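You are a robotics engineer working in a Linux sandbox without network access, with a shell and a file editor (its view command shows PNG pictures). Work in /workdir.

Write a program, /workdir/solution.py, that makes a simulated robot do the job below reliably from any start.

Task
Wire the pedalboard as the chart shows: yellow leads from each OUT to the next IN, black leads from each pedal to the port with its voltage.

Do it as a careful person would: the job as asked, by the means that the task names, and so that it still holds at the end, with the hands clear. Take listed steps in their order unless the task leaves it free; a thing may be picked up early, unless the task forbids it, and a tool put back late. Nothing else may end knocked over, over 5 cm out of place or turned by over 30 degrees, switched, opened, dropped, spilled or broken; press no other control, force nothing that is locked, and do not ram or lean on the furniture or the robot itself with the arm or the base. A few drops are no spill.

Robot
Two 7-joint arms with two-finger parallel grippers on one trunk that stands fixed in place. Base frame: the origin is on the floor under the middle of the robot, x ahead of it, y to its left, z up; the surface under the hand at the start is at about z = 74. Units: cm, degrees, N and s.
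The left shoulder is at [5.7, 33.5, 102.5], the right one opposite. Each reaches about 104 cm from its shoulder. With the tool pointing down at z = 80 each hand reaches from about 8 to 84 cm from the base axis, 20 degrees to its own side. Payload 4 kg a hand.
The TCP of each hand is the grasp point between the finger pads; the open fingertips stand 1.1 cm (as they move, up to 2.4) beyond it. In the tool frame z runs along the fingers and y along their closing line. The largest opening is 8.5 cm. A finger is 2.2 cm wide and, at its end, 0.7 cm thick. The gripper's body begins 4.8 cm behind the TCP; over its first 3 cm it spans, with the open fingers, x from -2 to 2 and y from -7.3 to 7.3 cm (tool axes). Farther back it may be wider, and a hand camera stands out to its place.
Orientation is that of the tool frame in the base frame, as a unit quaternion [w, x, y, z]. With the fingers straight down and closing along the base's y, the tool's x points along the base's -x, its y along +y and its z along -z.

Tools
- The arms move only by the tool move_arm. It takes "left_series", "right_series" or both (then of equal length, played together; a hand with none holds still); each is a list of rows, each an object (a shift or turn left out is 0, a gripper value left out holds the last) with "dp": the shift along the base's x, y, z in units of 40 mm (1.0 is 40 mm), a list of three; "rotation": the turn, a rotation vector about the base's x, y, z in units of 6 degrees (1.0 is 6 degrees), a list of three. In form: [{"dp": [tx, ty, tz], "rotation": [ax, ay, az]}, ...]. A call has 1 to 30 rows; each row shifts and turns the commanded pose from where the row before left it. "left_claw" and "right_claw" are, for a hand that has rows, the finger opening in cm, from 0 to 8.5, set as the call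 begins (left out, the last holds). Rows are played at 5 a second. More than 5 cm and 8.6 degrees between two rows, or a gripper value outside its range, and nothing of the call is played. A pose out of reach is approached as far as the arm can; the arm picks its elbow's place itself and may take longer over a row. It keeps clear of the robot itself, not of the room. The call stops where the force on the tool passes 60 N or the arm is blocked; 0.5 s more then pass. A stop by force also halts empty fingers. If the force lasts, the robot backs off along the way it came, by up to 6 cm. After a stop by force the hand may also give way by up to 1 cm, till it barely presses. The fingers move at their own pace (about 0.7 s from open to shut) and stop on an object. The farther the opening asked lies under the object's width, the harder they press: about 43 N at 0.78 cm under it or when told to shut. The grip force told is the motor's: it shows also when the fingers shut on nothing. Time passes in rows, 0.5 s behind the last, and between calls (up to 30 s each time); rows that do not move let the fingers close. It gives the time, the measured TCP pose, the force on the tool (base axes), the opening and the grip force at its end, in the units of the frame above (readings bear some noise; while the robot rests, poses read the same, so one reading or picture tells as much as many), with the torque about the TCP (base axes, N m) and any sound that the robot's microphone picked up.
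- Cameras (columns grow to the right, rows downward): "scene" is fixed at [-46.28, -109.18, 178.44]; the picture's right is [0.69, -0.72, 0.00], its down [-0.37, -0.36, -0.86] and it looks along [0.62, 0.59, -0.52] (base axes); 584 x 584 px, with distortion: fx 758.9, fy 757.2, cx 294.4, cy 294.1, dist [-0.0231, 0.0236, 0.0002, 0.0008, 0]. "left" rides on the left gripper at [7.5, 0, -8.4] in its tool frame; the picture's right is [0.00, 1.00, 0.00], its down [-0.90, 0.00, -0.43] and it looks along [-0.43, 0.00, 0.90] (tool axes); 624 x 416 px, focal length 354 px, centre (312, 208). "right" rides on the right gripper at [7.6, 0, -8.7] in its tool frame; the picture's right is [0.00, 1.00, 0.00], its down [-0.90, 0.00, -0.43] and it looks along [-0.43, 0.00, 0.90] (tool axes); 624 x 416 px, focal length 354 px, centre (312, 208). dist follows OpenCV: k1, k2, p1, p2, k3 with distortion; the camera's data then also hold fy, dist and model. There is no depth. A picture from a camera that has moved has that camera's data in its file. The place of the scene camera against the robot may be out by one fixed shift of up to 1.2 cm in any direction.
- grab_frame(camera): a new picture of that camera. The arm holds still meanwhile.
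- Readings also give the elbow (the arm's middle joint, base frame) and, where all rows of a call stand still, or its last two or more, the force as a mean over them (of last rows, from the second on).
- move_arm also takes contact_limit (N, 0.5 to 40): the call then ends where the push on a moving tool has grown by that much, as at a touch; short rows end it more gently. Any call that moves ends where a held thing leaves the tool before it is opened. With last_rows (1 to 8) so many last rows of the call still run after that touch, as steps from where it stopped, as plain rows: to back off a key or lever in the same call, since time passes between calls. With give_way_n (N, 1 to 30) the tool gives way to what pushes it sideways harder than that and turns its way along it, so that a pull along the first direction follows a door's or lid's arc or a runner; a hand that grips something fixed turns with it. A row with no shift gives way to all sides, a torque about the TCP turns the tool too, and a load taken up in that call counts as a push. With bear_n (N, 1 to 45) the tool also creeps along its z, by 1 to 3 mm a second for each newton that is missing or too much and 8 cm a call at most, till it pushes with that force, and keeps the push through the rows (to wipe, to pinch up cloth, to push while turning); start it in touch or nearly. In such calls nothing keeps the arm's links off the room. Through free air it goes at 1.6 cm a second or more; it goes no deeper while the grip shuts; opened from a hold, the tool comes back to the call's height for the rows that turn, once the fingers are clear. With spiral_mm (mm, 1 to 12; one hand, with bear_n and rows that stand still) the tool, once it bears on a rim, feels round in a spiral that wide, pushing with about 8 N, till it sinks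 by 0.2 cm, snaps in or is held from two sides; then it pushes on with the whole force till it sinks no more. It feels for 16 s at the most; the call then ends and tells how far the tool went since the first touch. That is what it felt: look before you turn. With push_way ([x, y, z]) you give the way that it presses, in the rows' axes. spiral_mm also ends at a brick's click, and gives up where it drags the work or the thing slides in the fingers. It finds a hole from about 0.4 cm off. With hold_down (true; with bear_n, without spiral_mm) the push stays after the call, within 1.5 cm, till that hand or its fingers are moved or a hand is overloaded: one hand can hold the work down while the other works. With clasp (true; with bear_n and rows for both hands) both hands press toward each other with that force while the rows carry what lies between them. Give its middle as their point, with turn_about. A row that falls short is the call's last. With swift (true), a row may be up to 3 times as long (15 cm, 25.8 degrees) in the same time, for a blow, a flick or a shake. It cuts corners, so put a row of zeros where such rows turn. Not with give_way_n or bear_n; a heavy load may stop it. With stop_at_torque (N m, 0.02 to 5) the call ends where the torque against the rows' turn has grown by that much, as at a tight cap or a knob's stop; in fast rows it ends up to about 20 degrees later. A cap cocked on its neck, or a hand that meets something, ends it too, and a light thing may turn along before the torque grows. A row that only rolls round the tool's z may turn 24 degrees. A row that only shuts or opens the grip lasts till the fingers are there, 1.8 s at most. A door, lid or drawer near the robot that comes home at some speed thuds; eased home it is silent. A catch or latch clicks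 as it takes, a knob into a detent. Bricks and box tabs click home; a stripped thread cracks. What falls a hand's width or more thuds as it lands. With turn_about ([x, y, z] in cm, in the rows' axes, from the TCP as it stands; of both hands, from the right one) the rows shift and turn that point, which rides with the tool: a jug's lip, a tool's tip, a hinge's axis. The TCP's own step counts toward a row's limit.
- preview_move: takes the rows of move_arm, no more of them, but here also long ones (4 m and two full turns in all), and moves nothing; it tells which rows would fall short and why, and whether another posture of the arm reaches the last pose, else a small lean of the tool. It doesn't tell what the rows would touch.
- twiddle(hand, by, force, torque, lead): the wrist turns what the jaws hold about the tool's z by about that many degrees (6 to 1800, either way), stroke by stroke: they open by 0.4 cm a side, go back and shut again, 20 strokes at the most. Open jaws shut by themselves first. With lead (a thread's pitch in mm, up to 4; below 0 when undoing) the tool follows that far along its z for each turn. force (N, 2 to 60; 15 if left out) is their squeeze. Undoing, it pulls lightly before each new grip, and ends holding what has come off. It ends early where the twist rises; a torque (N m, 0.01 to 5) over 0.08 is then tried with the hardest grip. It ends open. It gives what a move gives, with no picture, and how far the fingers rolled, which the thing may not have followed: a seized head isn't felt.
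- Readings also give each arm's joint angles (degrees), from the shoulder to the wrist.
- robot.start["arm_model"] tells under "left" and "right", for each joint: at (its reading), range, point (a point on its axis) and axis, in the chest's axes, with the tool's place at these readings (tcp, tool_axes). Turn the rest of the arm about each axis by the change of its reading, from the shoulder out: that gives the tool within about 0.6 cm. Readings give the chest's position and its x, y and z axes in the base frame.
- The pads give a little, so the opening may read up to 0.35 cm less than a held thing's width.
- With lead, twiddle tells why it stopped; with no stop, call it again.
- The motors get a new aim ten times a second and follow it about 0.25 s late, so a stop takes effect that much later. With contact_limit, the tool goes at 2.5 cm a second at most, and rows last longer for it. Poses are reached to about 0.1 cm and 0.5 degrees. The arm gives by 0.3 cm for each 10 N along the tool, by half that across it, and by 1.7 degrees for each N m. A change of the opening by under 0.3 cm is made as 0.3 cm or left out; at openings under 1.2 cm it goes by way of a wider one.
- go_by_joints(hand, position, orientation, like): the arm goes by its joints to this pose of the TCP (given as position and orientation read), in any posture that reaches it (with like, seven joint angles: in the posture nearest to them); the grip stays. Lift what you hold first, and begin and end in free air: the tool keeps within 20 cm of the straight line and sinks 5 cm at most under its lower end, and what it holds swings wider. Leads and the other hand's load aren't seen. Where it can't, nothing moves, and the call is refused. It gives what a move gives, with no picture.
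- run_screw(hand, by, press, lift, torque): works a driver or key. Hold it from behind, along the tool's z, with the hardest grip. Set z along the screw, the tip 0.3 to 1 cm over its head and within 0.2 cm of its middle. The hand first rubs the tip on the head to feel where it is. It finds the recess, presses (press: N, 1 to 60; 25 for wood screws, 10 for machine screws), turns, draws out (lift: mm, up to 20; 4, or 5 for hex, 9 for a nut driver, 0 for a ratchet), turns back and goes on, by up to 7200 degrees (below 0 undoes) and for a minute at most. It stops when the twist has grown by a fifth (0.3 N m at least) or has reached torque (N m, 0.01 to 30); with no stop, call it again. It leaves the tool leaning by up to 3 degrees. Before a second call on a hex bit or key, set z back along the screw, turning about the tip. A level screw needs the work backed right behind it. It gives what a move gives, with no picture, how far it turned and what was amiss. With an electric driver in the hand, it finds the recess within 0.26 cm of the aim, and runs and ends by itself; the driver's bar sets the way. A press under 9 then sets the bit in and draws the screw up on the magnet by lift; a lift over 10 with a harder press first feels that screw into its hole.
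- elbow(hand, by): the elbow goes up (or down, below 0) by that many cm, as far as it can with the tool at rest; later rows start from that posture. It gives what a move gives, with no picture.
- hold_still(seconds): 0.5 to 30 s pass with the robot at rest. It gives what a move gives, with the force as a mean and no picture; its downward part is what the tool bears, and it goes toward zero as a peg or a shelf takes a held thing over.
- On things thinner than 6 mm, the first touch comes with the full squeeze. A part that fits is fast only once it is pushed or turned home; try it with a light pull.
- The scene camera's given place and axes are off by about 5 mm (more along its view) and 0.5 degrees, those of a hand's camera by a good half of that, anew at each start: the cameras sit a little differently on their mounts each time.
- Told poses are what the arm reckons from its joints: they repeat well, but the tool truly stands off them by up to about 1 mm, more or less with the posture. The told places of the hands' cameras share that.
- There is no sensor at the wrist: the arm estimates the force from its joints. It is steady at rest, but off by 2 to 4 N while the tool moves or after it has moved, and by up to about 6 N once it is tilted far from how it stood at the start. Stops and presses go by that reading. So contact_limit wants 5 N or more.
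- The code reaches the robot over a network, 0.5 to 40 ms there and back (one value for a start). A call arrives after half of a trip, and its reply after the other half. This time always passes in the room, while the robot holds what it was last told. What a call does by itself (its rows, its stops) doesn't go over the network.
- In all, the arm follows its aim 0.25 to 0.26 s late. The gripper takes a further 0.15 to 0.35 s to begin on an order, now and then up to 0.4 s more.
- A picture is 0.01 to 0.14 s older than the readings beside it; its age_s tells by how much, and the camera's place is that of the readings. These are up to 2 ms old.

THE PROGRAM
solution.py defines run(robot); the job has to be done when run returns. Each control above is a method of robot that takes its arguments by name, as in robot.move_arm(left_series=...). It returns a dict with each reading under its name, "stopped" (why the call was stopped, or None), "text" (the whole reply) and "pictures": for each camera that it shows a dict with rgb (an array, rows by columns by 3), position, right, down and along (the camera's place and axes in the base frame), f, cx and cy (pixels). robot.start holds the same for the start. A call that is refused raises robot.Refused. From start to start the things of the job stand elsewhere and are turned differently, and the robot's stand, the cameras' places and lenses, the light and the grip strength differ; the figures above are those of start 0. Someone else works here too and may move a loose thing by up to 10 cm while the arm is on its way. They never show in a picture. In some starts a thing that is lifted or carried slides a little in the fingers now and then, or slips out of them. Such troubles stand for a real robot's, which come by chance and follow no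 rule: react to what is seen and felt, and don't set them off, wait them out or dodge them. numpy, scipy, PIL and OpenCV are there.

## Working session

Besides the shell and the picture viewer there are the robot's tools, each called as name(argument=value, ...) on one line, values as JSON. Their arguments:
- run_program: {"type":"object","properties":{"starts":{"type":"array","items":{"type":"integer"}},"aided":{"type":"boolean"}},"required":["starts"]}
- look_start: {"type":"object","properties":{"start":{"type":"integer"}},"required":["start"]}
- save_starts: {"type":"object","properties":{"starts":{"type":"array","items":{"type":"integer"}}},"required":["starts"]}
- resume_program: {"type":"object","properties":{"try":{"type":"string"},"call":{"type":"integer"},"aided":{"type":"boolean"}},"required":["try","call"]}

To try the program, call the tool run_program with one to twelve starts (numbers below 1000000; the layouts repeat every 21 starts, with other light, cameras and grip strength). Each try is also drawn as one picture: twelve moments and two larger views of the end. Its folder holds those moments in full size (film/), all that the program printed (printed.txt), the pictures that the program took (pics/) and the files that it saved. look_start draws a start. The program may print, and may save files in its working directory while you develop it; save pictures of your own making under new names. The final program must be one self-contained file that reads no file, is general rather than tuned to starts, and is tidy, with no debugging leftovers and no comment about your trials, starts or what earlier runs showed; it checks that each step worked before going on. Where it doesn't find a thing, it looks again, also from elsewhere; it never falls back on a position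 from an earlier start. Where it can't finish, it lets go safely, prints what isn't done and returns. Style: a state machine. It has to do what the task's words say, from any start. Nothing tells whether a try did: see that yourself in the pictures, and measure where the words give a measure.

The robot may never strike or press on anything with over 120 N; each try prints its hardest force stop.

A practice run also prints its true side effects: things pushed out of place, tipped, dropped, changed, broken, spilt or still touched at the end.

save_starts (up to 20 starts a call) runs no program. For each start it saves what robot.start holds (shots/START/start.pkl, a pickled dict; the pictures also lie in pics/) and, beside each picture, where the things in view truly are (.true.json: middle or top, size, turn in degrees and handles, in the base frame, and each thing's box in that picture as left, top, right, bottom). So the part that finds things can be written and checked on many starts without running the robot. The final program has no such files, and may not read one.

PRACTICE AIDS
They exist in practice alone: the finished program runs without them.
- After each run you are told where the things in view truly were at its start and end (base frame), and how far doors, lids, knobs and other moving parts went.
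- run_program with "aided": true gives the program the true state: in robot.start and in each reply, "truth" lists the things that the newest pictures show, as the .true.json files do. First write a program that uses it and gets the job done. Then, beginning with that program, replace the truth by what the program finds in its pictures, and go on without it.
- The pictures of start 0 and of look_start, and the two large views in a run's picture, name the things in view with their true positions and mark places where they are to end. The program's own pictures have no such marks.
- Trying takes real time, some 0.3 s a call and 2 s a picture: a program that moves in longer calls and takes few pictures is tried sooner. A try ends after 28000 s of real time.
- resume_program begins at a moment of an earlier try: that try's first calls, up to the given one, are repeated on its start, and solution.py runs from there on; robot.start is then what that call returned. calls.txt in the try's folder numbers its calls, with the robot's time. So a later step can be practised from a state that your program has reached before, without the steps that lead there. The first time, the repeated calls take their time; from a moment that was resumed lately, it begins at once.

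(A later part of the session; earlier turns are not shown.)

```bash
cd /workdir; ls; wc -l src/*; cat src/a_head.py src/b_geom.py src/c_arms.py
```

```text
__pycache__
dev
pics
runs
shots
solution.py
src
start0
tmp
   24 src/a_head.py
  169 src/b_geom.py
  210 src/c_arms.py
  263 src/d_board.py
  369 src/e_leads.py
  460 src/f_plan.py
  418 src/g_job.py
 1913 total
"""Wire a pedalboard: patch leads along the chart's signal chain, power leads to the matching ports.

The program is a state machine (see Job). It finds the board, calibrates the hand cameras on its
sockets and reads their labels and the chart. Then it surveys the leads and moves one plug at a time,
checking each step, until every link is made. Lengths are in cm, angles in degrees, forces in N.
Places are given in the board's frame: u into the sockets, v to the left along them, h over the table.
"""
import itertools
import math
from dataclasses import dataclass, replace
from enum import Enum, auto
from functools import cached_property

import cv2
import numpy as np
from scipy.optimize import least_squares
from scipy.spatial import cKDTree
from scipy.spatial.transform import Rotation

HANDS = ("left", "right")
SIDE = {"left": 1.0, "right": -1.0}
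INWARD, LEFTWARD, UP = np.eye(3)
ROUGH_TABLE_Z = 74.0


# ---------------------------------------------------------------- geometry

def heading(yaw, pitch=0.0):
    """Unit vector(s) that point along yaw and rise by pitch."""
    yaw, pitch = np.broadcast_arrays(np.radians(yaw), np.radians(pitch))
    return np.stack([np.cos(yaw) * np.cos(pitch), np.sin(yaw) * np.cos(pitch), np.sin(pitch)], -1)


def bearing(vector):
    return np.degrees(np.arctan2(vector[..., 1], vector[..., 0]))


def wrap(angle, around=0.0):
    return around + (angle - around + 180.0) % 360.0 - 180.0


def unit(vector):
    return vector / np.maximum(np.linalg.norm(vector, axis=-1, keepdims=True), 1e-9)


def gap(a, b):
    """Level distance between points."""
    return np.linalg.norm((np.asarray(a) - np.asarray(b))[..., :2], axis=-1)


def lifted(points, height):
    """The points at another height."""
    return points + (height - points[..., 2:]) * UP


def grid(corner, down, across, rows, columns):
    """Points in rows and columns on a plane."""
    return corner + np.arange(rows)[:, None, None] * down + np.arange(columns)[None, :, None] * across


def peak_offset(before, peak, after):
    """Where a parabola through three samples peaks, from the middle one."""
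    return 0.5 * (before - after) / min(before - 2 * peak + after, -1e-9)


FINGERS_DOWN = np.diag([-1.0, 1.0, -1.0])


@dataclass(frozen=True)
class Pose:
    """A TCP pose: fingers down and leaning toward yaw by tilt, camera behind; roll leans the wrist right."""
    place: np.ndarray
    yaw: float = 0.0
    tilt: float = 0.0
    roll: float = 0.0

    @classmethod
    def of(cls, place, axes):
        yaw, roll, pitch = Rotation.from_matrix(axes @ FINGERS_DOWN).as_euler("ZXY", degrees=True)
        return cls(np.array(place, float), yaw, -pitch, roll)

    @cached_property
    def axes(self):
        return Rotation.from_euler("ZXY", [self.yaw, self.roll, -self.tilt], degrees=True).as_matrix() @ FINGERS_DOWN

    @property
    def angles(self):
        return np.array([self.yaw, self.tilt, self.roll])

    def shifted(self, by):
        return replace(self, place=self.place + by)

    def at_height(self, height):
        return replace(self, place=lifted(self.place, height))

    def toward(self, other, share):
        return Pose(self.place + share * (other.place - self.place),
                    *(self.angles + share * (other.angles - self.angles)))


@dataclass
class Frame:
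    """Where the board's frame stands in the base frame, as one arm reckons it."""
    origin: np.ndarray
    yaw: float

    @property
    def axes(self):
        return np.array([heading(self.yaw), heading(self.yaw + 90.0), UP])

    def base(self, points):
        return self.origin + np.asarray(points, float) @ self.axes

    def local(self, points):
        return (np.asarray(points, float) - self.origin) @ self.axes.T


# ---------------------------------------------------------------- pictures

OPEN_FINGERTIPS = np.array([[0.81, -4.26, 1.26], [0.81, 4.26, 1.26]])     # their inner corners, in the tool frame


class Picture:
    """A picture of a hand camera, with the camera's place in the board's frame."""

    def __init__(self, hand, data, opening, tool, frame, mount):
        self.hand, self.opening, self.tool = hand, opening, tool
        self.rgb = np.asarray(data["rgb"], np.float32)
        self.told_eye = np.array(data["position"], float)
        self.told_axes = np.array([data["right"], data["down"], data["along"]], float)
        self.focal = float(data["f"])
        self.centre = np.array([data["cx"], data["cy"]]) - 0.5
        self.locate(frame, mount)

    def locate(self, frame, mount):
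        """Place the camera; mount is its correction (shift, turn) in its own axes."""
        self.eye = frame.local(self.told_eye + mount[:3] @ self.told_axes)
        self.axes = Rotation.from_rotvec(mount[3:], degrees=True).as_matrix() @ self.told_axes @ frame.axes.T
        self.fingertips = frame.local(self.tool[0] + OPEN_FINGERTIPS @ self.tool[1].T)

    def project(self, points):
        seen = (points - self.eye) @ self.axes.T
        return seen[..., :2] / np.maximum(seen[..., 2:], 1e-3) * self.focal + self.centre

    def ground(self, pixels, height):
        """Where the rays of pixels reach a height."""
        rays = (pixels - self.centre) / self.focal @ self.axes[:2] + self.axes[2]
        return self.eye + rays * (height - self.eye[2]) / np.minimum(rays[..., 2:], -1e-3)

    def sample(self, image, points):
        """The image's values at a grid (rows by columns) of points."""
        pixels = np.clip(self.project(points), -9, 9999).astype(np.float32)
        return cv2.remap(image, pixels, None, cv2.INTER_LINEAR, borderMode=cv2.BORDER_REPLICATE)

    def shows(self, points):
        """Whether points lie inside the picture and clear of the hand's own fingers."""
        pixels = self.project(points)
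        column, row = pixels[..., 0], pixels[..., 1]
        inside = (column > 2) & (row > 2) & (column < self.rgb.shape[1] - 3) & (row < self.rgb.shape[0] - 3)
        aside = np.abs(column - self.centre[0])
        fingertip = 14.5 * self.opening
        return inside & ((row < 238 + 0.35 * np.maximum(aside - fingertip - 60, 0)) | (aside < 0.8 * fingertip - 8))


def sight_fingertips(pictures):
    """The pixels of the open fingertips' inner corners, which stay dark in all of a hand's pictures; or None."""
    def dark_length(strip):
        strip = strip.mean(1)
        return ((strip[-2:].mean() - strip) / (strip[-2:].mean() - strip[:2].mean())).sum() - 0.5

    brightest, corner, pixels = np.max([picture.rgb.max(-1) for picture in pictures], axis=0), np.ones((24, 24), np.float32), []
    corner[8:, :16] = 0.0
    for columns in (np.arange(140, 250), np.arange(483, 373, -1)):
        part = np.minimum(brightest[220:320, columns], np.median(brightest[220:320, columns]))
        _, match, _, (left, top) = cv2.minMaxLoc(cv2.matchTemplate(part, corner, cv2.TM_CCOEFF_NORMED))
        if match < 0.75:
            return None
        part = part[top:top + 24, left:left + 24]
        pixels.append([np.interp(left + 11 + dark_length(part[13:24, 11:23].T), range(len(columns)), columns),
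                       220 + top + 12 - dark_length(part[12:2:-1, 3:11])])
    return np.array(pixels)


def colour_masks(rgb):
    """Where a picture has the colour of each box on the board."""
    total = rgb.sum(-1) + 1.0
    red, green, blue = np.moveaxis(rgb, -1, 0) / total
    lit = total > 90
    return {"red": lit & (red > 0.57) & (green < 0.25),
            "blue": lit & (blue > 0.42) & (red < 0.23),
            "green": lit & (green > 0.44) & (red < 0.33),
            "brown": lit & (red > 0.46) & (green > 0.25) & (green < 0.34) & (total < 380)}



# ---------------------------------------------------------------- the arms

FAST, TURN_PACE = 4.5, 7.5          # cm and degrees for one row
WRIST_BACK = 30.95                  # from the TCP to the wrist's centre
WRIST_REACH = (25.5, 71.5)          # from the shoulder
CAMERA_PLACE, CAMERA_PITCH = np.array([7.5, 0.0, -8.4]), 25.5
WORK_POSTURE = [-56, 39, -92, 91, -140, -94, -36]       # elbow out, wrist free to turn both ways


def other(hand):
    return HANDS[hand == "left"]


class Snagged(Exception):
    """A hand was stopped by a force that nothing it did should cause."""

    def __init__(self, hand):
        self.hand = hand


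class Chain:
    """A model of one arm's joints; like the robot, it follows a path with the least joint motion."""

    def __init__(self, model, chest):
        self.zero, self.limits = np.array(model["at"]), np.array(model["range"])
        self.points, self.axes = np.array(model["point"]) + chest, unit(np.array(model["axis"]))
        self.tcp, self.tool_axes = np.array(model["tcp"]) + chest, np.array(model["tool_axes"]).T

    def tool(self, joints):
        """The TCP's place and axes in the base frame, and how each joint shifts and turns it."""
        turn, shift, points, axes = np.eye(3), np.zeros(3), [], []
        bends = Rotation.from_rotvec(self.axes * (joints - self.zero)[:, None], degrees=True).as_matrix()
        for point, axis, bend in zip(self.points, self.axes, bends):
            points.append(turn @ point + shift)
            axes.append(turn @ axis)
            shift, turn = shift + turn @ (point - bend @ point), turn @ bend
        place = turn @ self.tcp + shift
        return place, turn @ self.tool_axes, np.hstack([np.cross(axes, place - points), WRIST_BACK * np.array(axes)]).T

    def solve(self, joints, place, axes):
        """The posture nearest to the given one that has the tool at a pose close by."""
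        for _ in range(3):
            now, now_axes, effect = self.tool(joints)
            error = np.append(place - now, WRIST_BACK * Rotation.from_matrix(axes @ now_axes.T).as_rotvec())
            joints = joints + np.degrees(effect.T @ np.linalg.solve(effect @ effect.T + 4 * np.eye(6), error))
        return joints

    def swings(self, joints):
        """The posture, and others with the elbow swung either way while the tool stays."""
        place, axes, _ = self.tool(joints)
        yield joints
        for sign in (1.0, -1.0):
            swung, way = joints, sign * np.linalg.svd(self.tool(joints)[2])[2][-1]
            for _ in range(6):
                free = np.linalg.svd(self.tool(swung)[2])[2][-1]
                way = free * np.sign(free @ way)
                swung = self.solve(swung + 22.0 * way, place, axes)
                yield swung

    def leeway(self, joints, poses):
        """How many degrees the arm keeps from its limits, its dead points and a low elbow along poses."""
        least = np.inf
        for place, axes in poses:
            joints = self.solve(joints, place, axes)
            to_limits = np.delete(np.minimum(joints - self.limits[:, 0], self.limits[:, 1] - joints), 3)
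            least = min(least, to_limits.min(), abs(joints[1]), abs(joints[5]) + 4.0, 112.0 - abs(joints[1]))
        return least


class Arms:
    """The robot's controls, in the board's frame."""

    def __init__(self, robot):
        self.robot = robot
        self.reading = dict(robot.start)
        self.frames = {hand: Frame(ROUGH_TABLE_Z * UP, 0.0) for hand in HANDS}
        self.mounts = {hand: np.zeros(6) for hand in HANDS}
        self.chains = {hand: Chain(robot.start["arm_model"][hand], robot.start["chest position"]) for hand in HANDS}
        self.sounds, self.stop = [], ""

    def call(self, control, **arguments):
        """Use one of the robot's controls and keep its readings; False if it was refused or stopped."""
        try:
            reply = getattr(self.robot, control)(**arguments)
        except self.robot.Refused:
            return False
        self.reading.update(reply)
        self.sounds += [line for line in reply["text"].splitlines() if line.startswith("heard")]
        self.stop = reply.get("stopped") or ""
        if "passed its limit" in self.stop:
            raise Snagged("left" if "left hand" in self.stop else "right")
        return not self.stop

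    def heard(self, sound):
        """Whether that sound came since it was last asked for."""
        before = len(self.sounds)
        self.sounds = [line for line in self.sounds if sound not in line]
        return len(self.sounds) < before

    def tool(self, hand):
        """The TCP's place and axes in the base frame."""
        w, x, y, z = self.reading[hand + "_orientation"]
        return np.array(self.reading[hand + "_position"]), Rotation.from_quat([x, y, z, w]).as_matrix()

    def pose(self, hand):
        place, axes = self.tool(hand)
        return Pose.of(self.frames[hand].local(place), self.frames[hand].axes @ axes)

    def opening(self, hand):
        return self.reading[hand + "_opening"]

    def shoulder(self, hand):
        return self.frames[hand].local(self.chains[hand].points[1])

    def rest(self, hand):
        """A pose out of the other arm's way."""
        frame = self.frames[hand]
        return Pose(frame.local([42.0, SIDE[hand] * 44.0, 110.0]), -frame.yaw, 5.0)

    def picture(self, hand):
        self.call("grab_frame", camera=hand)
        return Picture(hand, self.reading["pictures"][hand], self.opening(hand), self.tool(hand),
                       self.frames[hand], self.mounts[hand])

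    def slack(self, hand, places, ways):
        """How far the wrist stays inside its reach with the TCP at places and the fingers along ways."""
        distance = np.linalg.norm(places - WRIST_BACK * ways - self.shoulder(hand), axis=-1)
        return np.minimum(distance - WRIST_REACH[0], WRIST_REACH[1] - distance)

    def within_reach(self, hand, pose):
        return self.slack(hand, pose.place, pose.axes[:, 2]) > 1.0 and abs(pose.yaw) < 170.0

    def steps(self, hand, path, pace, turn_pace):
        """The hand's pose, then poses in even steps through those of a path."""
        poses = [self.pose(hand)]
        for goal in path:
            now = poses[-1]
            count = math.ceil(max(np.linalg.norm(goal.place - now.place) / pace,
                                  np.linalg.norm(goal.angles - now.angles) / turn_pace, 1e-3))
            poses += [now.toward(goal, (step + 1) / count) for step in range(count)]
        return poses

    def rows(self, hand, path, pace, turn_pace=TURN_PACE):
        """Rows that take the hand from where it is along a path."""
        axes, poses = self.frames[hand].axes, self.steps(hand, path, pace, turn_pace)
        return [{"dp": ((b.place - a.place) @ axes / 4).tolist(),
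                 "rotation": (Rotation.from_matrix(b.axes @ a.axes.T).as_rotvec(degrees=True) @ axes / 6).tolist()}
                for a, b in zip(poses, poses[1:])]

    @staticmethod
    def series(rows):
        """Each hand's rows as the arguments of as many calls as they need."""
        count = max(map(len, rows.values()))
        return [{hand + "_series": (own + [{}] * count)[first:min(first + 30, count)] for hand, own in rows.items()}
                for first in range(0, count, 30)]

    def play(self, rows, **options):
        """Play each hand's rows together; False if a call was stopped."""
        return all(self.call("move_arm", **series, **options) for series in self.series(rows))

    def move(self, paths, pace=FAST, **options):
        """Move the hands along their paths; True if each got to its end."""
        return (self.play({hand: self.rows(hand, path, pace) for hand, path in paths.items()}, **options)
                and all(np.linalg.norm(self.pose(hand).place - path[-1].place) < 1.0 for hand, path in paths.items()))

    def nudge(self, hand, shift, steps=1, **options):
        """Shift the hand's aim, whatever holds the hand off it."""
        return self.play({hand: [{"dp": (shift @ self.frames[hand].axes / 4 / steps).tolist()}] * steps}, **options)

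    def press(self, hand, force, path=(), **options):
        """Push toward the sockets with a force, while the hand goes slowly along a path."""
        return self.play({hand: self.rows(hand, path, 1.0, 2.6) or [{}] * 3},
                         bear_n=force, push_way=self.frames[hand].axes[0].tolist(), **options)

    def grip(self, hand, opening):
        self.play({hand: [{}]}, **{hand + "_claw": float(opening)})

    def take_work_posture(self, hand):
        """Go by the joints to a high pose from which the wrist can turn both ways."""
        return any(self.call("go_by_joints", hand=hand, position=[x, SIDE[hand] * y, z], orientation=[0, 0, 1, 0],
                             like=WORK_POSTURE) for x, y, z in ((44.0, 36.0, 106.0), (42.0, 30.0, 110.0), (38.0, 42.0, 112.0)))

    def take_posture_for(self, hand, path):
        """Swing the elbow of a raised arm, if need be, so that it can follow a path; False if no posture can."""
        frame, chain, joints = self.frames[hand], self.chains[hand], np.array(self.reading[hand + "_joint angles"])
        poses = [(frame.base(pose.place), frame.axes.T @ pose.axes) for pose in self.steps(hand, path, 7.0, 20.0)]
        present = chain.leeway(joints, poses)
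        if present > 12.0:
            return True
        leeway, best = max(((chain.leeway(swung, poses), swung) for swung in chain.swings(joints)), key=lambda pair: pair[0])
        if leeway < max(present + 4.0, 3.0):
            return present > 3.0
        return self.call("go_by_joints", hand=hand, position=self.reading[hand + "_position"],
                         orientation=self.reading[hand + "_orientation"], like=best.tolist())

    def prepare(self, paths):
        """Get the raised arms ready for their paths; False if they can't follow them."""
        if not all(self.take_posture_for(hand, path) for hand, path in paths.items()):
            return False
        rows = {hand: self.rows(hand, path, pace=40.0, turn_pace=45.0) for hand, path in paths.items()}
        return self.call("preview_move", **self.series(rows)[0]) and "fall short" not in self.reading["text"]


def viewpoint(target, yaw, tilt, distance, below=0.0):
    """The pose that has a target at a distance from the camera, so many degrees nearer than the picture's middle."""
    pose = Pose(np.zeros(3), yaw, tilt)
    ray = heading(yaw, tilt + CAMERA_PITCH - below - 90.0)
    return pose.shifted(target - distance * ray - pose.axes @ CAMERA_PLACE)
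```

```bash
cd /workdir; cat src/g_job.py
```

```text
# ---------------------------------------------------------------- the job

class State(Enum):
    POSTURE = auto()
    FIND_BOARD = auto()
    READ_SOCKETS = auto()
    READ_CHART = auto()
    SURVEY = auto()
    PLAN = auto()
    LOOK = auto()
    GRASP = auto()
    CARRY = auto()
    AIM = auto()
    ENTER = auto()
    SEAT = auto()
    WITHDRAW = auto()
    LAY_DOWN = auto()
    LET_GO = auto()
    UNHOOK = auto()
    INSPECT = auto()
    FINISH = auto()
    DONE = auto()


SOCKET_VIEWS = ((18, 0, 25, 32, 0), (21, -35, 25, 25, 0), (13, 0, 35, 24, 0), (14, 35, 25, 25, 0), (19, 0, 5, 28, 0),
                (16, 0, 0, 28, -18))        # how far to the hand's side, then as viewpoint takes them
MOVE_BUDGET = 70
TIDY_BUDGET = 9                     # moves for one link after which other leads are left where they lie
SNAG_BUDGET = 8
SNAG_FORCE = 14.0                   # a move with or near a cable ends at this pull
ARM_GIVE = 0.055                    # cm for each N of push
HOME_STRETCH = 1.4                  # over this last part of its way a socket holds a plug straight
HOME_WITHIN = 0.35
ENTERED, STAYS_IN = 0.5, 1.1        # depths at which a tip is surely past the rim, and carries its plug


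class Job:
    """The state machine: each state is a method that does one step, checks it and names the next state."""

    def __init__(self, robot):
        self.arms = Arms(robot)
        self.sockets = self.board = self.move = self.planner = None
        self.links = []
        self.plugged = {}           # for each socket with a plug in it, how far that is short of home
        self.doubtful = set()       # sockets to look at closely
        self.all_checked = False
        self.made = []              # all moves that were begun
        self.setbacks = []          # those that failed
        self.pulled = []            # sockets whose plug was taken out again
        self.tried = []             # for each round of planning, the link that it served
        self.snags = []             # the hand of each snag
        self.last_down = {}         # for each hand, its last pose among the cables

    def run(self):
        state = State.POSTURE
        while state is not State.DONE:
            state = self.step(state)

    def step(self, state):
        try:
            return getattr(self, state.name.lower())()
        except Snagged as snag:
            self.snags.append(snag.hand)
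            return State.UNHOOK

    @property
    def open_links(self):
        return [link for link in self.links if any(self.plugged.get(socket) != 0.0 for socket in link.sockets)]

    def kind_in(self, socket):
        return next(link.kind for link in self.links if socket in link.sockets)

    def plug_in(self, socket):
        return Plug.seated(self.kind_in(socket), socket, self.plugged[socket])

    def pictures_from(self, choices):
        """A picture by each hand from the first of its poses that it reaches."""
        paths = {}
        for hand, poses in choices.items():
            for pose in poses:
                if self.arms.within_reach(hand, pose):
                    paths[hand] = [pose]
                    break
        if paths and not self.arms.move(paths):
            for hand, path in paths.items():
                self.arms.move({hand: path})
        return [self.arms.picture(hand) for hand in paths]

    def set_back(self, state=State.LET_GO):
        self.setbacks.append(self.made[-1])
        return state

    # ------------------------------------------------------------ getting to know the board

    def posture(self):
        for hand in HANDS:
            self.arms.take_work_posture(hand)
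        return State.FIND_BOARD

    def find_board(self):
        pictures = []
        for yaw in (0.0, 35.0, -30.0, 70.0):
            pictures += self.pictures_from({hand: [Pose(np.array([42.0, SIDE[hand] * 24.0, 38.0]), SIDE[hand] * yaw, 22.0)]
                                            for hand in HANDS})
            frame = rough_board(pictures)
            if frame:
                self.arms.frames = {hand: Frame(frame.origin + ROUGH_TABLE_Z * UP, frame.yaw) for hand in HANDS}
                return State.READ_SOCKETS
        return State.FINISH

    def read_sockets(self):
        """Look at the boxes' fronts from several sides, which also calibrates the cameras."""
        pictures = []
        for shift in (0.0, -6.0, 6.0):
            for v, yaw, tilt, distance, below in SOCKET_VIEWS:
                pictures += self.pictures_from({hand: [
                    viewpoint(np.array([0.0, SIDE[hand] * v + 2.0 + shift, SOCKET_H]), yaw, tilt + more / 2, distance + more, below)
                    for more in (0, 4, 8, 12)] for hand in HANDS})
            calibrate(self.arms, pictures)
            self.sockets = name_sockets(calibrate(self.arms, pictures))
            if self.sockets:
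                self.board = Board(self.sockets)
                return State.READ_CHART
        return State.FINISH

    def read_chart(self):
        for aside, distance in ((12.0, 48.0), (4.0, 55.0), (20.0, 44.0)):
            for picture in self.pictures_from({hand: [
                    viewpoint(np.array([25.0, self.board.middle + SIDE[hand] * aside, 12.0]), -SIDE[hand] * 10.0, 34.0,
                              distance + more, below=9.0) for more in (0, 10)] for hand in HANDS}):
                chain = chart_row(picture)
                if chain and chain[-1] == AMP:
                    self.links = list_links(self.sockets, chain)
                    return State.SURVEY
        return State.FINISH

    # ------------------------------------------------------------ seeing and deciding

    def survey(self):
        """Trace all leads from above, and from other places too while one is unclear."""
        pictures, views = [], []
        for shift in (0.0, 9.0, -12.0):
            new = self.pictures_from({hand: [Pose(np.array([u, self.board.middle + v + shift, 41.0]), 0.0, tilt)
                                             for u, tilt in ((-25.0, 8.0), (-30.0, 12.0), (-36.0, 17.0), (-43.0, 22.0))]
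                                      for hand, v in (("left", 19.0), ("right", -27.0))})
            pictures += new
            if not self.board.edges_known and not self.board.find_edges(pictures):
                continue
            views += [TopView(picture, self.board, (self.board.front / 2 + 4.0, picture.eye[1]),
                              (5.0 - self.board.front / 2, 47.0)) for picture in new]
            seated = [self.plug_in(socket) for socket in self.plugged]
            leads = [lead for kind in KINDS for lead in find_leads(
                views, kind, [plug for plug in seated if plug.kind is kind], [link.sockets for link in self.links])]
            self.planner = Planner(self.arms, self.board, leads, self.made, self.setbacks)
            if self.is_as_expected(leads):
                break
        return State.PLAN if views else State.FINISH

    def is_as_expected(self, leads):
        """Whether all leads were seen whole, and seated just where they were put."""
        expected = [link.sockets & set(self.plugged) for link in self.links]
        return (len(leads) == len(self.links) and all(plug.match for lead in leads for plug in lead.plugs)
                and all(sockets in [lead.sockets for lead in leads] for sockets in expected))

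    def crossed_links(self):
        """Links whose sockets were seen to hold plugs of two different leads."""
        whole = [lead for lead in self.planner.leads if all(plug.match for plug in lead.plugs)]
        return [link for link in self.links if sum(bool(lead.sockets & link.sockets) for lead in whole) == 2]

    def proposals(self):
        """Moves, the most urgent first: put right what is in the sockets, then bring on the open links."""
        for socket, short in self.plugged.items():
            if short:
                stuck = sum(move.hold.piece.socket == socket for move in self.setbacks) > 1 + 2 * self.pulled.count(socket)
                yield from self.planner.in_socket(socket, pull_out=stuck)
        for link in self.crossed_links():
            socket = [socket for socket in self.plugged if socket in link.sockets][-1]
            if self.pulled.count(socket) < 2:
                yield from self.planner.in_socket(socket, pull_out=True)
        yield from self.planner.retrievals()
        links = self.open_links
        for first, link in enumerate(links):
            yield from self.planner.moves(links[first:], tidy=self.tried.count(link) <= TIDY_BUDGET)

    def plan(self):
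        """Take the first proposal that the arms can follow; when there is none, check every socket once more."""
        self.tried.append(next(iter(self.open_links), None))
        if len(self.tried) > MOVE_BUDGET:
            return State.FINISH
        for move in self.proposals():
            hand, idle = move.hold.hand, other(move.hold.hand)
            if self.arms.prepare({hand: self.planner.path(move), idle: [self.arms.rest(idle)]}):
                self.move, self.all_checked = move, False
                self.made.append(move)
                return State.LOOK
        if self.all_checked:
            return State.FINISH
        self.doubtful, self.all_checked = {socket for link in self.links for socket in link.sockets}, True
        return State.INSPECT

    # ------------------------------------------------------------ one move

    def look(self):
        """Measure a loose piece from two places; it may have been moved meanwhile."""
        hand, piece = self.move.hold.hand, self.move.hold.piece
        alongs = np.arange(-2.4, 2.5, 0.3) if isinstance(piece, Plug) else [0.0]
        views, sightings = [], []
        for index in range(2):
            paths = {hand: [self.move.holding(piece=piece).looks(self.arms)[index]], other(hand): [self.arms.rest(other(hand))]}
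            if not self.arms.move(paths, **{hand + "_claw": self.move.hold.opening}):
                return self.set_back()
            if not piece.socket:
                views.append(TopView(self.arms.picture(hand), self.board, piece.middle, (9.0, 9.0), cell=0.06))
                piece = views[-1].search(piece, alongs, np.arange(-3.0, 3.1, 0.2), range(-24, 25, 8))
                sightings.append(piece)
                if piece.match < 0.65:
                    return self.set_back()
        if views:
            piece = fit_piece(triangulate(views, sightings), views)
            if piece.middle[2] < piece.radius + 0.45 and piece.pitch > -8.0:
                piece = fit_piece(piece, views[1:], lying=True)
        for share in (0.0, 0.5, 1.0):
            move = self.move.holding(piece=piece, tilt=self.move.hold.tilt - share * piece.pitch * (-1 if self.move.hold.turn else 1))
            if piece.match > 0.7 and self.planner.is_clear(move):
                self.move = move
                return State.GRASP
        return self.set_back()

    def grasp(self):
        """Lower the open fingers round the piece, feeling for the table, and shut them."""
        hold, arms = self.move.hold, self.arms
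        if not arms.move({hold.hand: [hold.backed_off(3.5), hold.pose.shifted(1.6 * UP)]}, pace=2.0):
            return self.set_back()
        on_table = hold.bite < BITE
        aim = hold.pose.shifted(-0.45 * on_table * UP)
        stopped = not arms.play({hold.hand: arms.rows(hold.hand, [aim], pace=0.2)}, contact_limit=6.0)
        height = arms.pose(hold.hand).place[2]
        if height > hold.pose.place[2] + 0.25:
            return self.set_back()
        if on_table:
            arms.nudge(hold.hand, (TABLE_GAP + (0.0 if stopped else height - aim.place[2])) * UP)
        arms.grip(hold.hand, 0.0)
        return State.CARRY if self.is_held() else self.set_back()

    def is_held(self):
        hold = self.move.hold
        return -0.25 < self.arms.opening(hold.hand) - 2 * hold.piece.radius < 0.2

    def follow(self, path):
        """Take the working hand along a path; False if something held it back."""
        return self.arms.move({self.move.hold.hand: path}, pace=2.5, contact_limit=SNAG_FORCE)

    def carry(self):
        hold = self.move.hold
        if hold.piece.socket and self.move.socket:
            return State.SEAT
        if hold.piece.socket:
            self.pulled.append(hold.piece.socket)
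            self.doubtful.add(hold.piece.socket)
            if not self.back_out(hold.piece.socket):
                return self.set_back()
        arrived = self.follow(self.move.route())
        if not self.is_held():
            return self.set_back()
        if arrived:
            return State.AIM if self.move.socket else State.LAY_DOWN
        here = hold.held(self.arms.pose(hold.hand))
        place = here.middle + min(gap(hold.piece.middle, here.middle), 4.0) * unit(lifted(hold.piece.middle - here.middle, 0.0))
        self.move = Move(hold, [(place + min(-9.0 - place[0], 0.0) * INWARD, wrap(here.yaw, hold.piece.yaw))])
        self.follow(self.move.route()[-1:])
        return self.set_back(State.LAY_DOWN)

    def aim(self):
        """See where the plug sits in the fingers now, and bring its tip before the socket's mouth."""
        hold, arms = self.move.hold, self.arms
        self.move = self.move.holding(slide=slide_of(hold.held(arms.pose(hold.hand)), arms.picture(hold.hand)))
        self.doubtful.add(self.move.socket)
        arms.heard("snap")
        arrived = arms.move({hold.hand: [self.move.plugged(-0.6)]}, pace=0.6)
        return State.ENTER if arrived and self.is_held() else State.WITHDRAW

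    def tip(self):
        """Where the held plug's tip is; its u is its depth in the socket."""
        return self.move.hold.riding(self.move.hold.piece.tip, self.arms.pose(self.move.hold.hand))

    def push(self, depth, force):
        """Push the plug to a depth against a force at most, and ease off again."""
        arms, hand = self.arms, self.move.hold.hand
        way, start = depth + ARM_GIVE * force - self.tip()[0], arms.pose(hand).place[0]
        if way > 0.0 and arms.nudge(hand, way * INWARD, math.ceil(way / 0.25), contact_limit=force):
            arms.nudge(hand, (arms.pose(hand).place[0] - start - way) * INWARD)

    def rock(self, sway, force):
        """Rock the plug about its tip while pushing, which frees one that is wedged."""
        hold, tip, pose = self.move.hold, self.tip(), self.arms.pose(self.move.hold.hand)
        leans = [replace(pose, yaw=pose.yaw + 1.5 * aside, tilt=pose.tilt + sway * up)
                 for aside, up in ((0, -1), (1, -0.5), (1, 0.5), (0, 1), (-1, 0.5), (-1, -0.5), (0, -1), (0, 0))]
        self.arms.press(hold.hand, force, [hold.placing(hold.piece.tip, tip, lean) for lean in leans])

    def back_out(self, socket):
        """Draw the held plug straight back from a socket; False if it stays in."""
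        for _ in range(3):
            way = self.tip()[0] + STANDOFF
            if way < 0.4:
                self.plugged.pop(socket, None)
                return True
            self.arms.nudge(self.move.hold.hand, -way * INWARD, math.ceil(way / 0.4), contact_limit=30.0)
        return False

    def enter(self):
        """Push the tip into the socket's mouth, feeling round for it if the tip meets the rim."""
        self.push(ENTERED + 0.4, 10.0)
        if self.tip()[0] > ENTERED:
            return State.SEAT
        self.arms.press(self.move.hold.hand, 9.0, spiral_mm=4.5)
        return State.SEAT if "sank" in self.arms.stop or self.tip()[0] > ENTERED else State.WITHDRAW

    def seat(self):
        """Push until the plug snaps home: gently where it could wedge, and rocking it where it sticks."""
        socket, home = self.move.socket, self.move.hold.piece.kind.tip
        straight = home - HOME_STRETCH
        self.doubtful.add(socket)
        for sway in (0.0, 2.5, 4.5, 6.5):
            if sway:
                self.rock(*((sway, 11.0) if self.tip()[0] < straight else (2.5, 18.0)))
            if self.tip()[0] < straight:
                self.push(straight, 14.0)
            if self.tip()[0] > straight - 0.1:
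                self.push(home, 22.0)
            if self.arms.heard("snap"):
                self.plugged[socket] = 0.0
                return State.LET_GO
            if not self.is_held():
                break
        if self.tip()[0] < STAYS_IN and not self.move.hold.piece.socket:
            return State.WITHDRAW
        self.plugged[socket] = float(np.clip(home - self.tip()[0], HOME_WITHIN, home))
        return self.set_back()

    def withdraw(self):
        """Take a plug that did not go in back to a free place on the table."""
        if not (self.back_out(self.move.socket) and self.is_held()):
            return self.set_back()
        self.move = self.planner.withdrawal(self.move.hold, self.move.socket)
        self.follow(self.move.route()[1:])
        return self.set_back(State.LAY_DOWN)

    def lay_down(self):
        hold = self.move.hold
        pose = self.arms.pose(hold.hand)
        self.follow([pose.shifted((LAY_H - hold.held(pose).middle[2]) * UP)])
        return State.LET_GO

    def let_go(self):
        hold = self.move.hold
        if self.arms.opening(hold.hand) < hold.opening - 0.3:
            self.arms.grip(hold.hand, hold.opening - 0.1)
        pose = self.last_down[hold.hand] = self.arms.pose(hold.hand)
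        if not self.follow([pose.shifted(3.0 * UP - 0.4 * INWARD)]):
            raise Snagged(hold.hand)
        self.arms.move({hold.hand: [pose.shifted(9.0 * UP - 2.0 * INWARD)]}, pace=2.0)
        if self.arms.heard("pop"):
            self.doubtful.update(self.plugged)
        return State.INSPECT if self.doubtful else State.SURVEY

    def unhook(self):
        """Free a hand that has caught a cable: give the cable slack, open wide and leave it to one side."""
        hand = self.snags[-1]
        if hand not in self.last_down or len(self.snags) > SNAG_BUDGET:
            return State.FINISH
        (u, v, _), yaw = self.last_down[hand].place, self.last_down[hand].yaw
        low = Pose(np.array([min(u, -9.0), v, 8.0]), yaw)
        away = low.shifted(5.0 * heading(yaw + 180.0 * len(self.snags)))
        self.doubtful.update(self.plugged)
        self.arms.move({hand: [low]}, pace=2.0, contact_limit=25.0)
        self.arms.grip(hand, 7.0)
        if not self.arms.move({hand: [away, away.at_height(28.0)]}, contact_limit=SNAG_FORCE):
            raise Snagged(hand)
        return self.set_back(State.INSPECT if self.doubtful else State.SURVEY)

    def inspect(self):
        """Look closely at a doubtful socket: is it empty, or how far is its plug in?"""
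        socket = max(self.doubtful, key=lambda socket: socket.v)
        self.doubtful.remove(socket)
        hand = min(HANDS, key=lambda hand: self.planner.strain(hand, 20.0, socket)
                   + 0.02 * np.linalg.norm(self.arms.pose(hand).place - socket.mouth))
        for aside in (0.0, 6.0, -6.0):
            poses = [viewpoint(socket.mouth - 1.5 * INWARD, 0.0, tilt, 24.0, below=10.0).shifted(aside * LEFTWARD)
                     for tilt in (12.0, 20.0, 28.0, 36.0)]
            pose = next((pose for pose in poses if self.arms.within_reach(hand, pose)), poses[-1])
            self.arms.move({hand: [pose], other(hand): [self.arms.rest(other(hand))]})
            picture = self.arms.picture(hand)
            match, short = plug_in(TopView(picture, self.board, socket.mouth - 4.0 * INWARD, (7.0, 9.0), cell=0.06),
                                   self.kind_in(socket), socket)
            if match > 0.85:
                self.plugged[socket] = short if short > HOME_WITHIN else 0.0
                break
            if match < 0.75 and any(abs(sighting.v - socket.v) < 0.4 for sighting in sight_sockets(picture)):
                self.plugged.pop(socket, None)
                break
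        return State.INSPECT if self.doubtful else State.SURVEY

    def finish(self):
        if len(self.snags) <= SNAG_BUDGET:
            self.arms.move({hand: [self.arms.rest(hand)] for hand in HANDS})
        if not self.links:
            print("Not done: the board, its sockets or the chart could not be read; nothing was wired.")
        for link in self.open_links:
            print(f"Not done: {link}.")
        for link in self.crossed_links() if self.planner else []:
            print(f"Not done: {link}; these sockets hold different leads.")
        return State.DONE


def run(robot):
    Job(robot).run()
```

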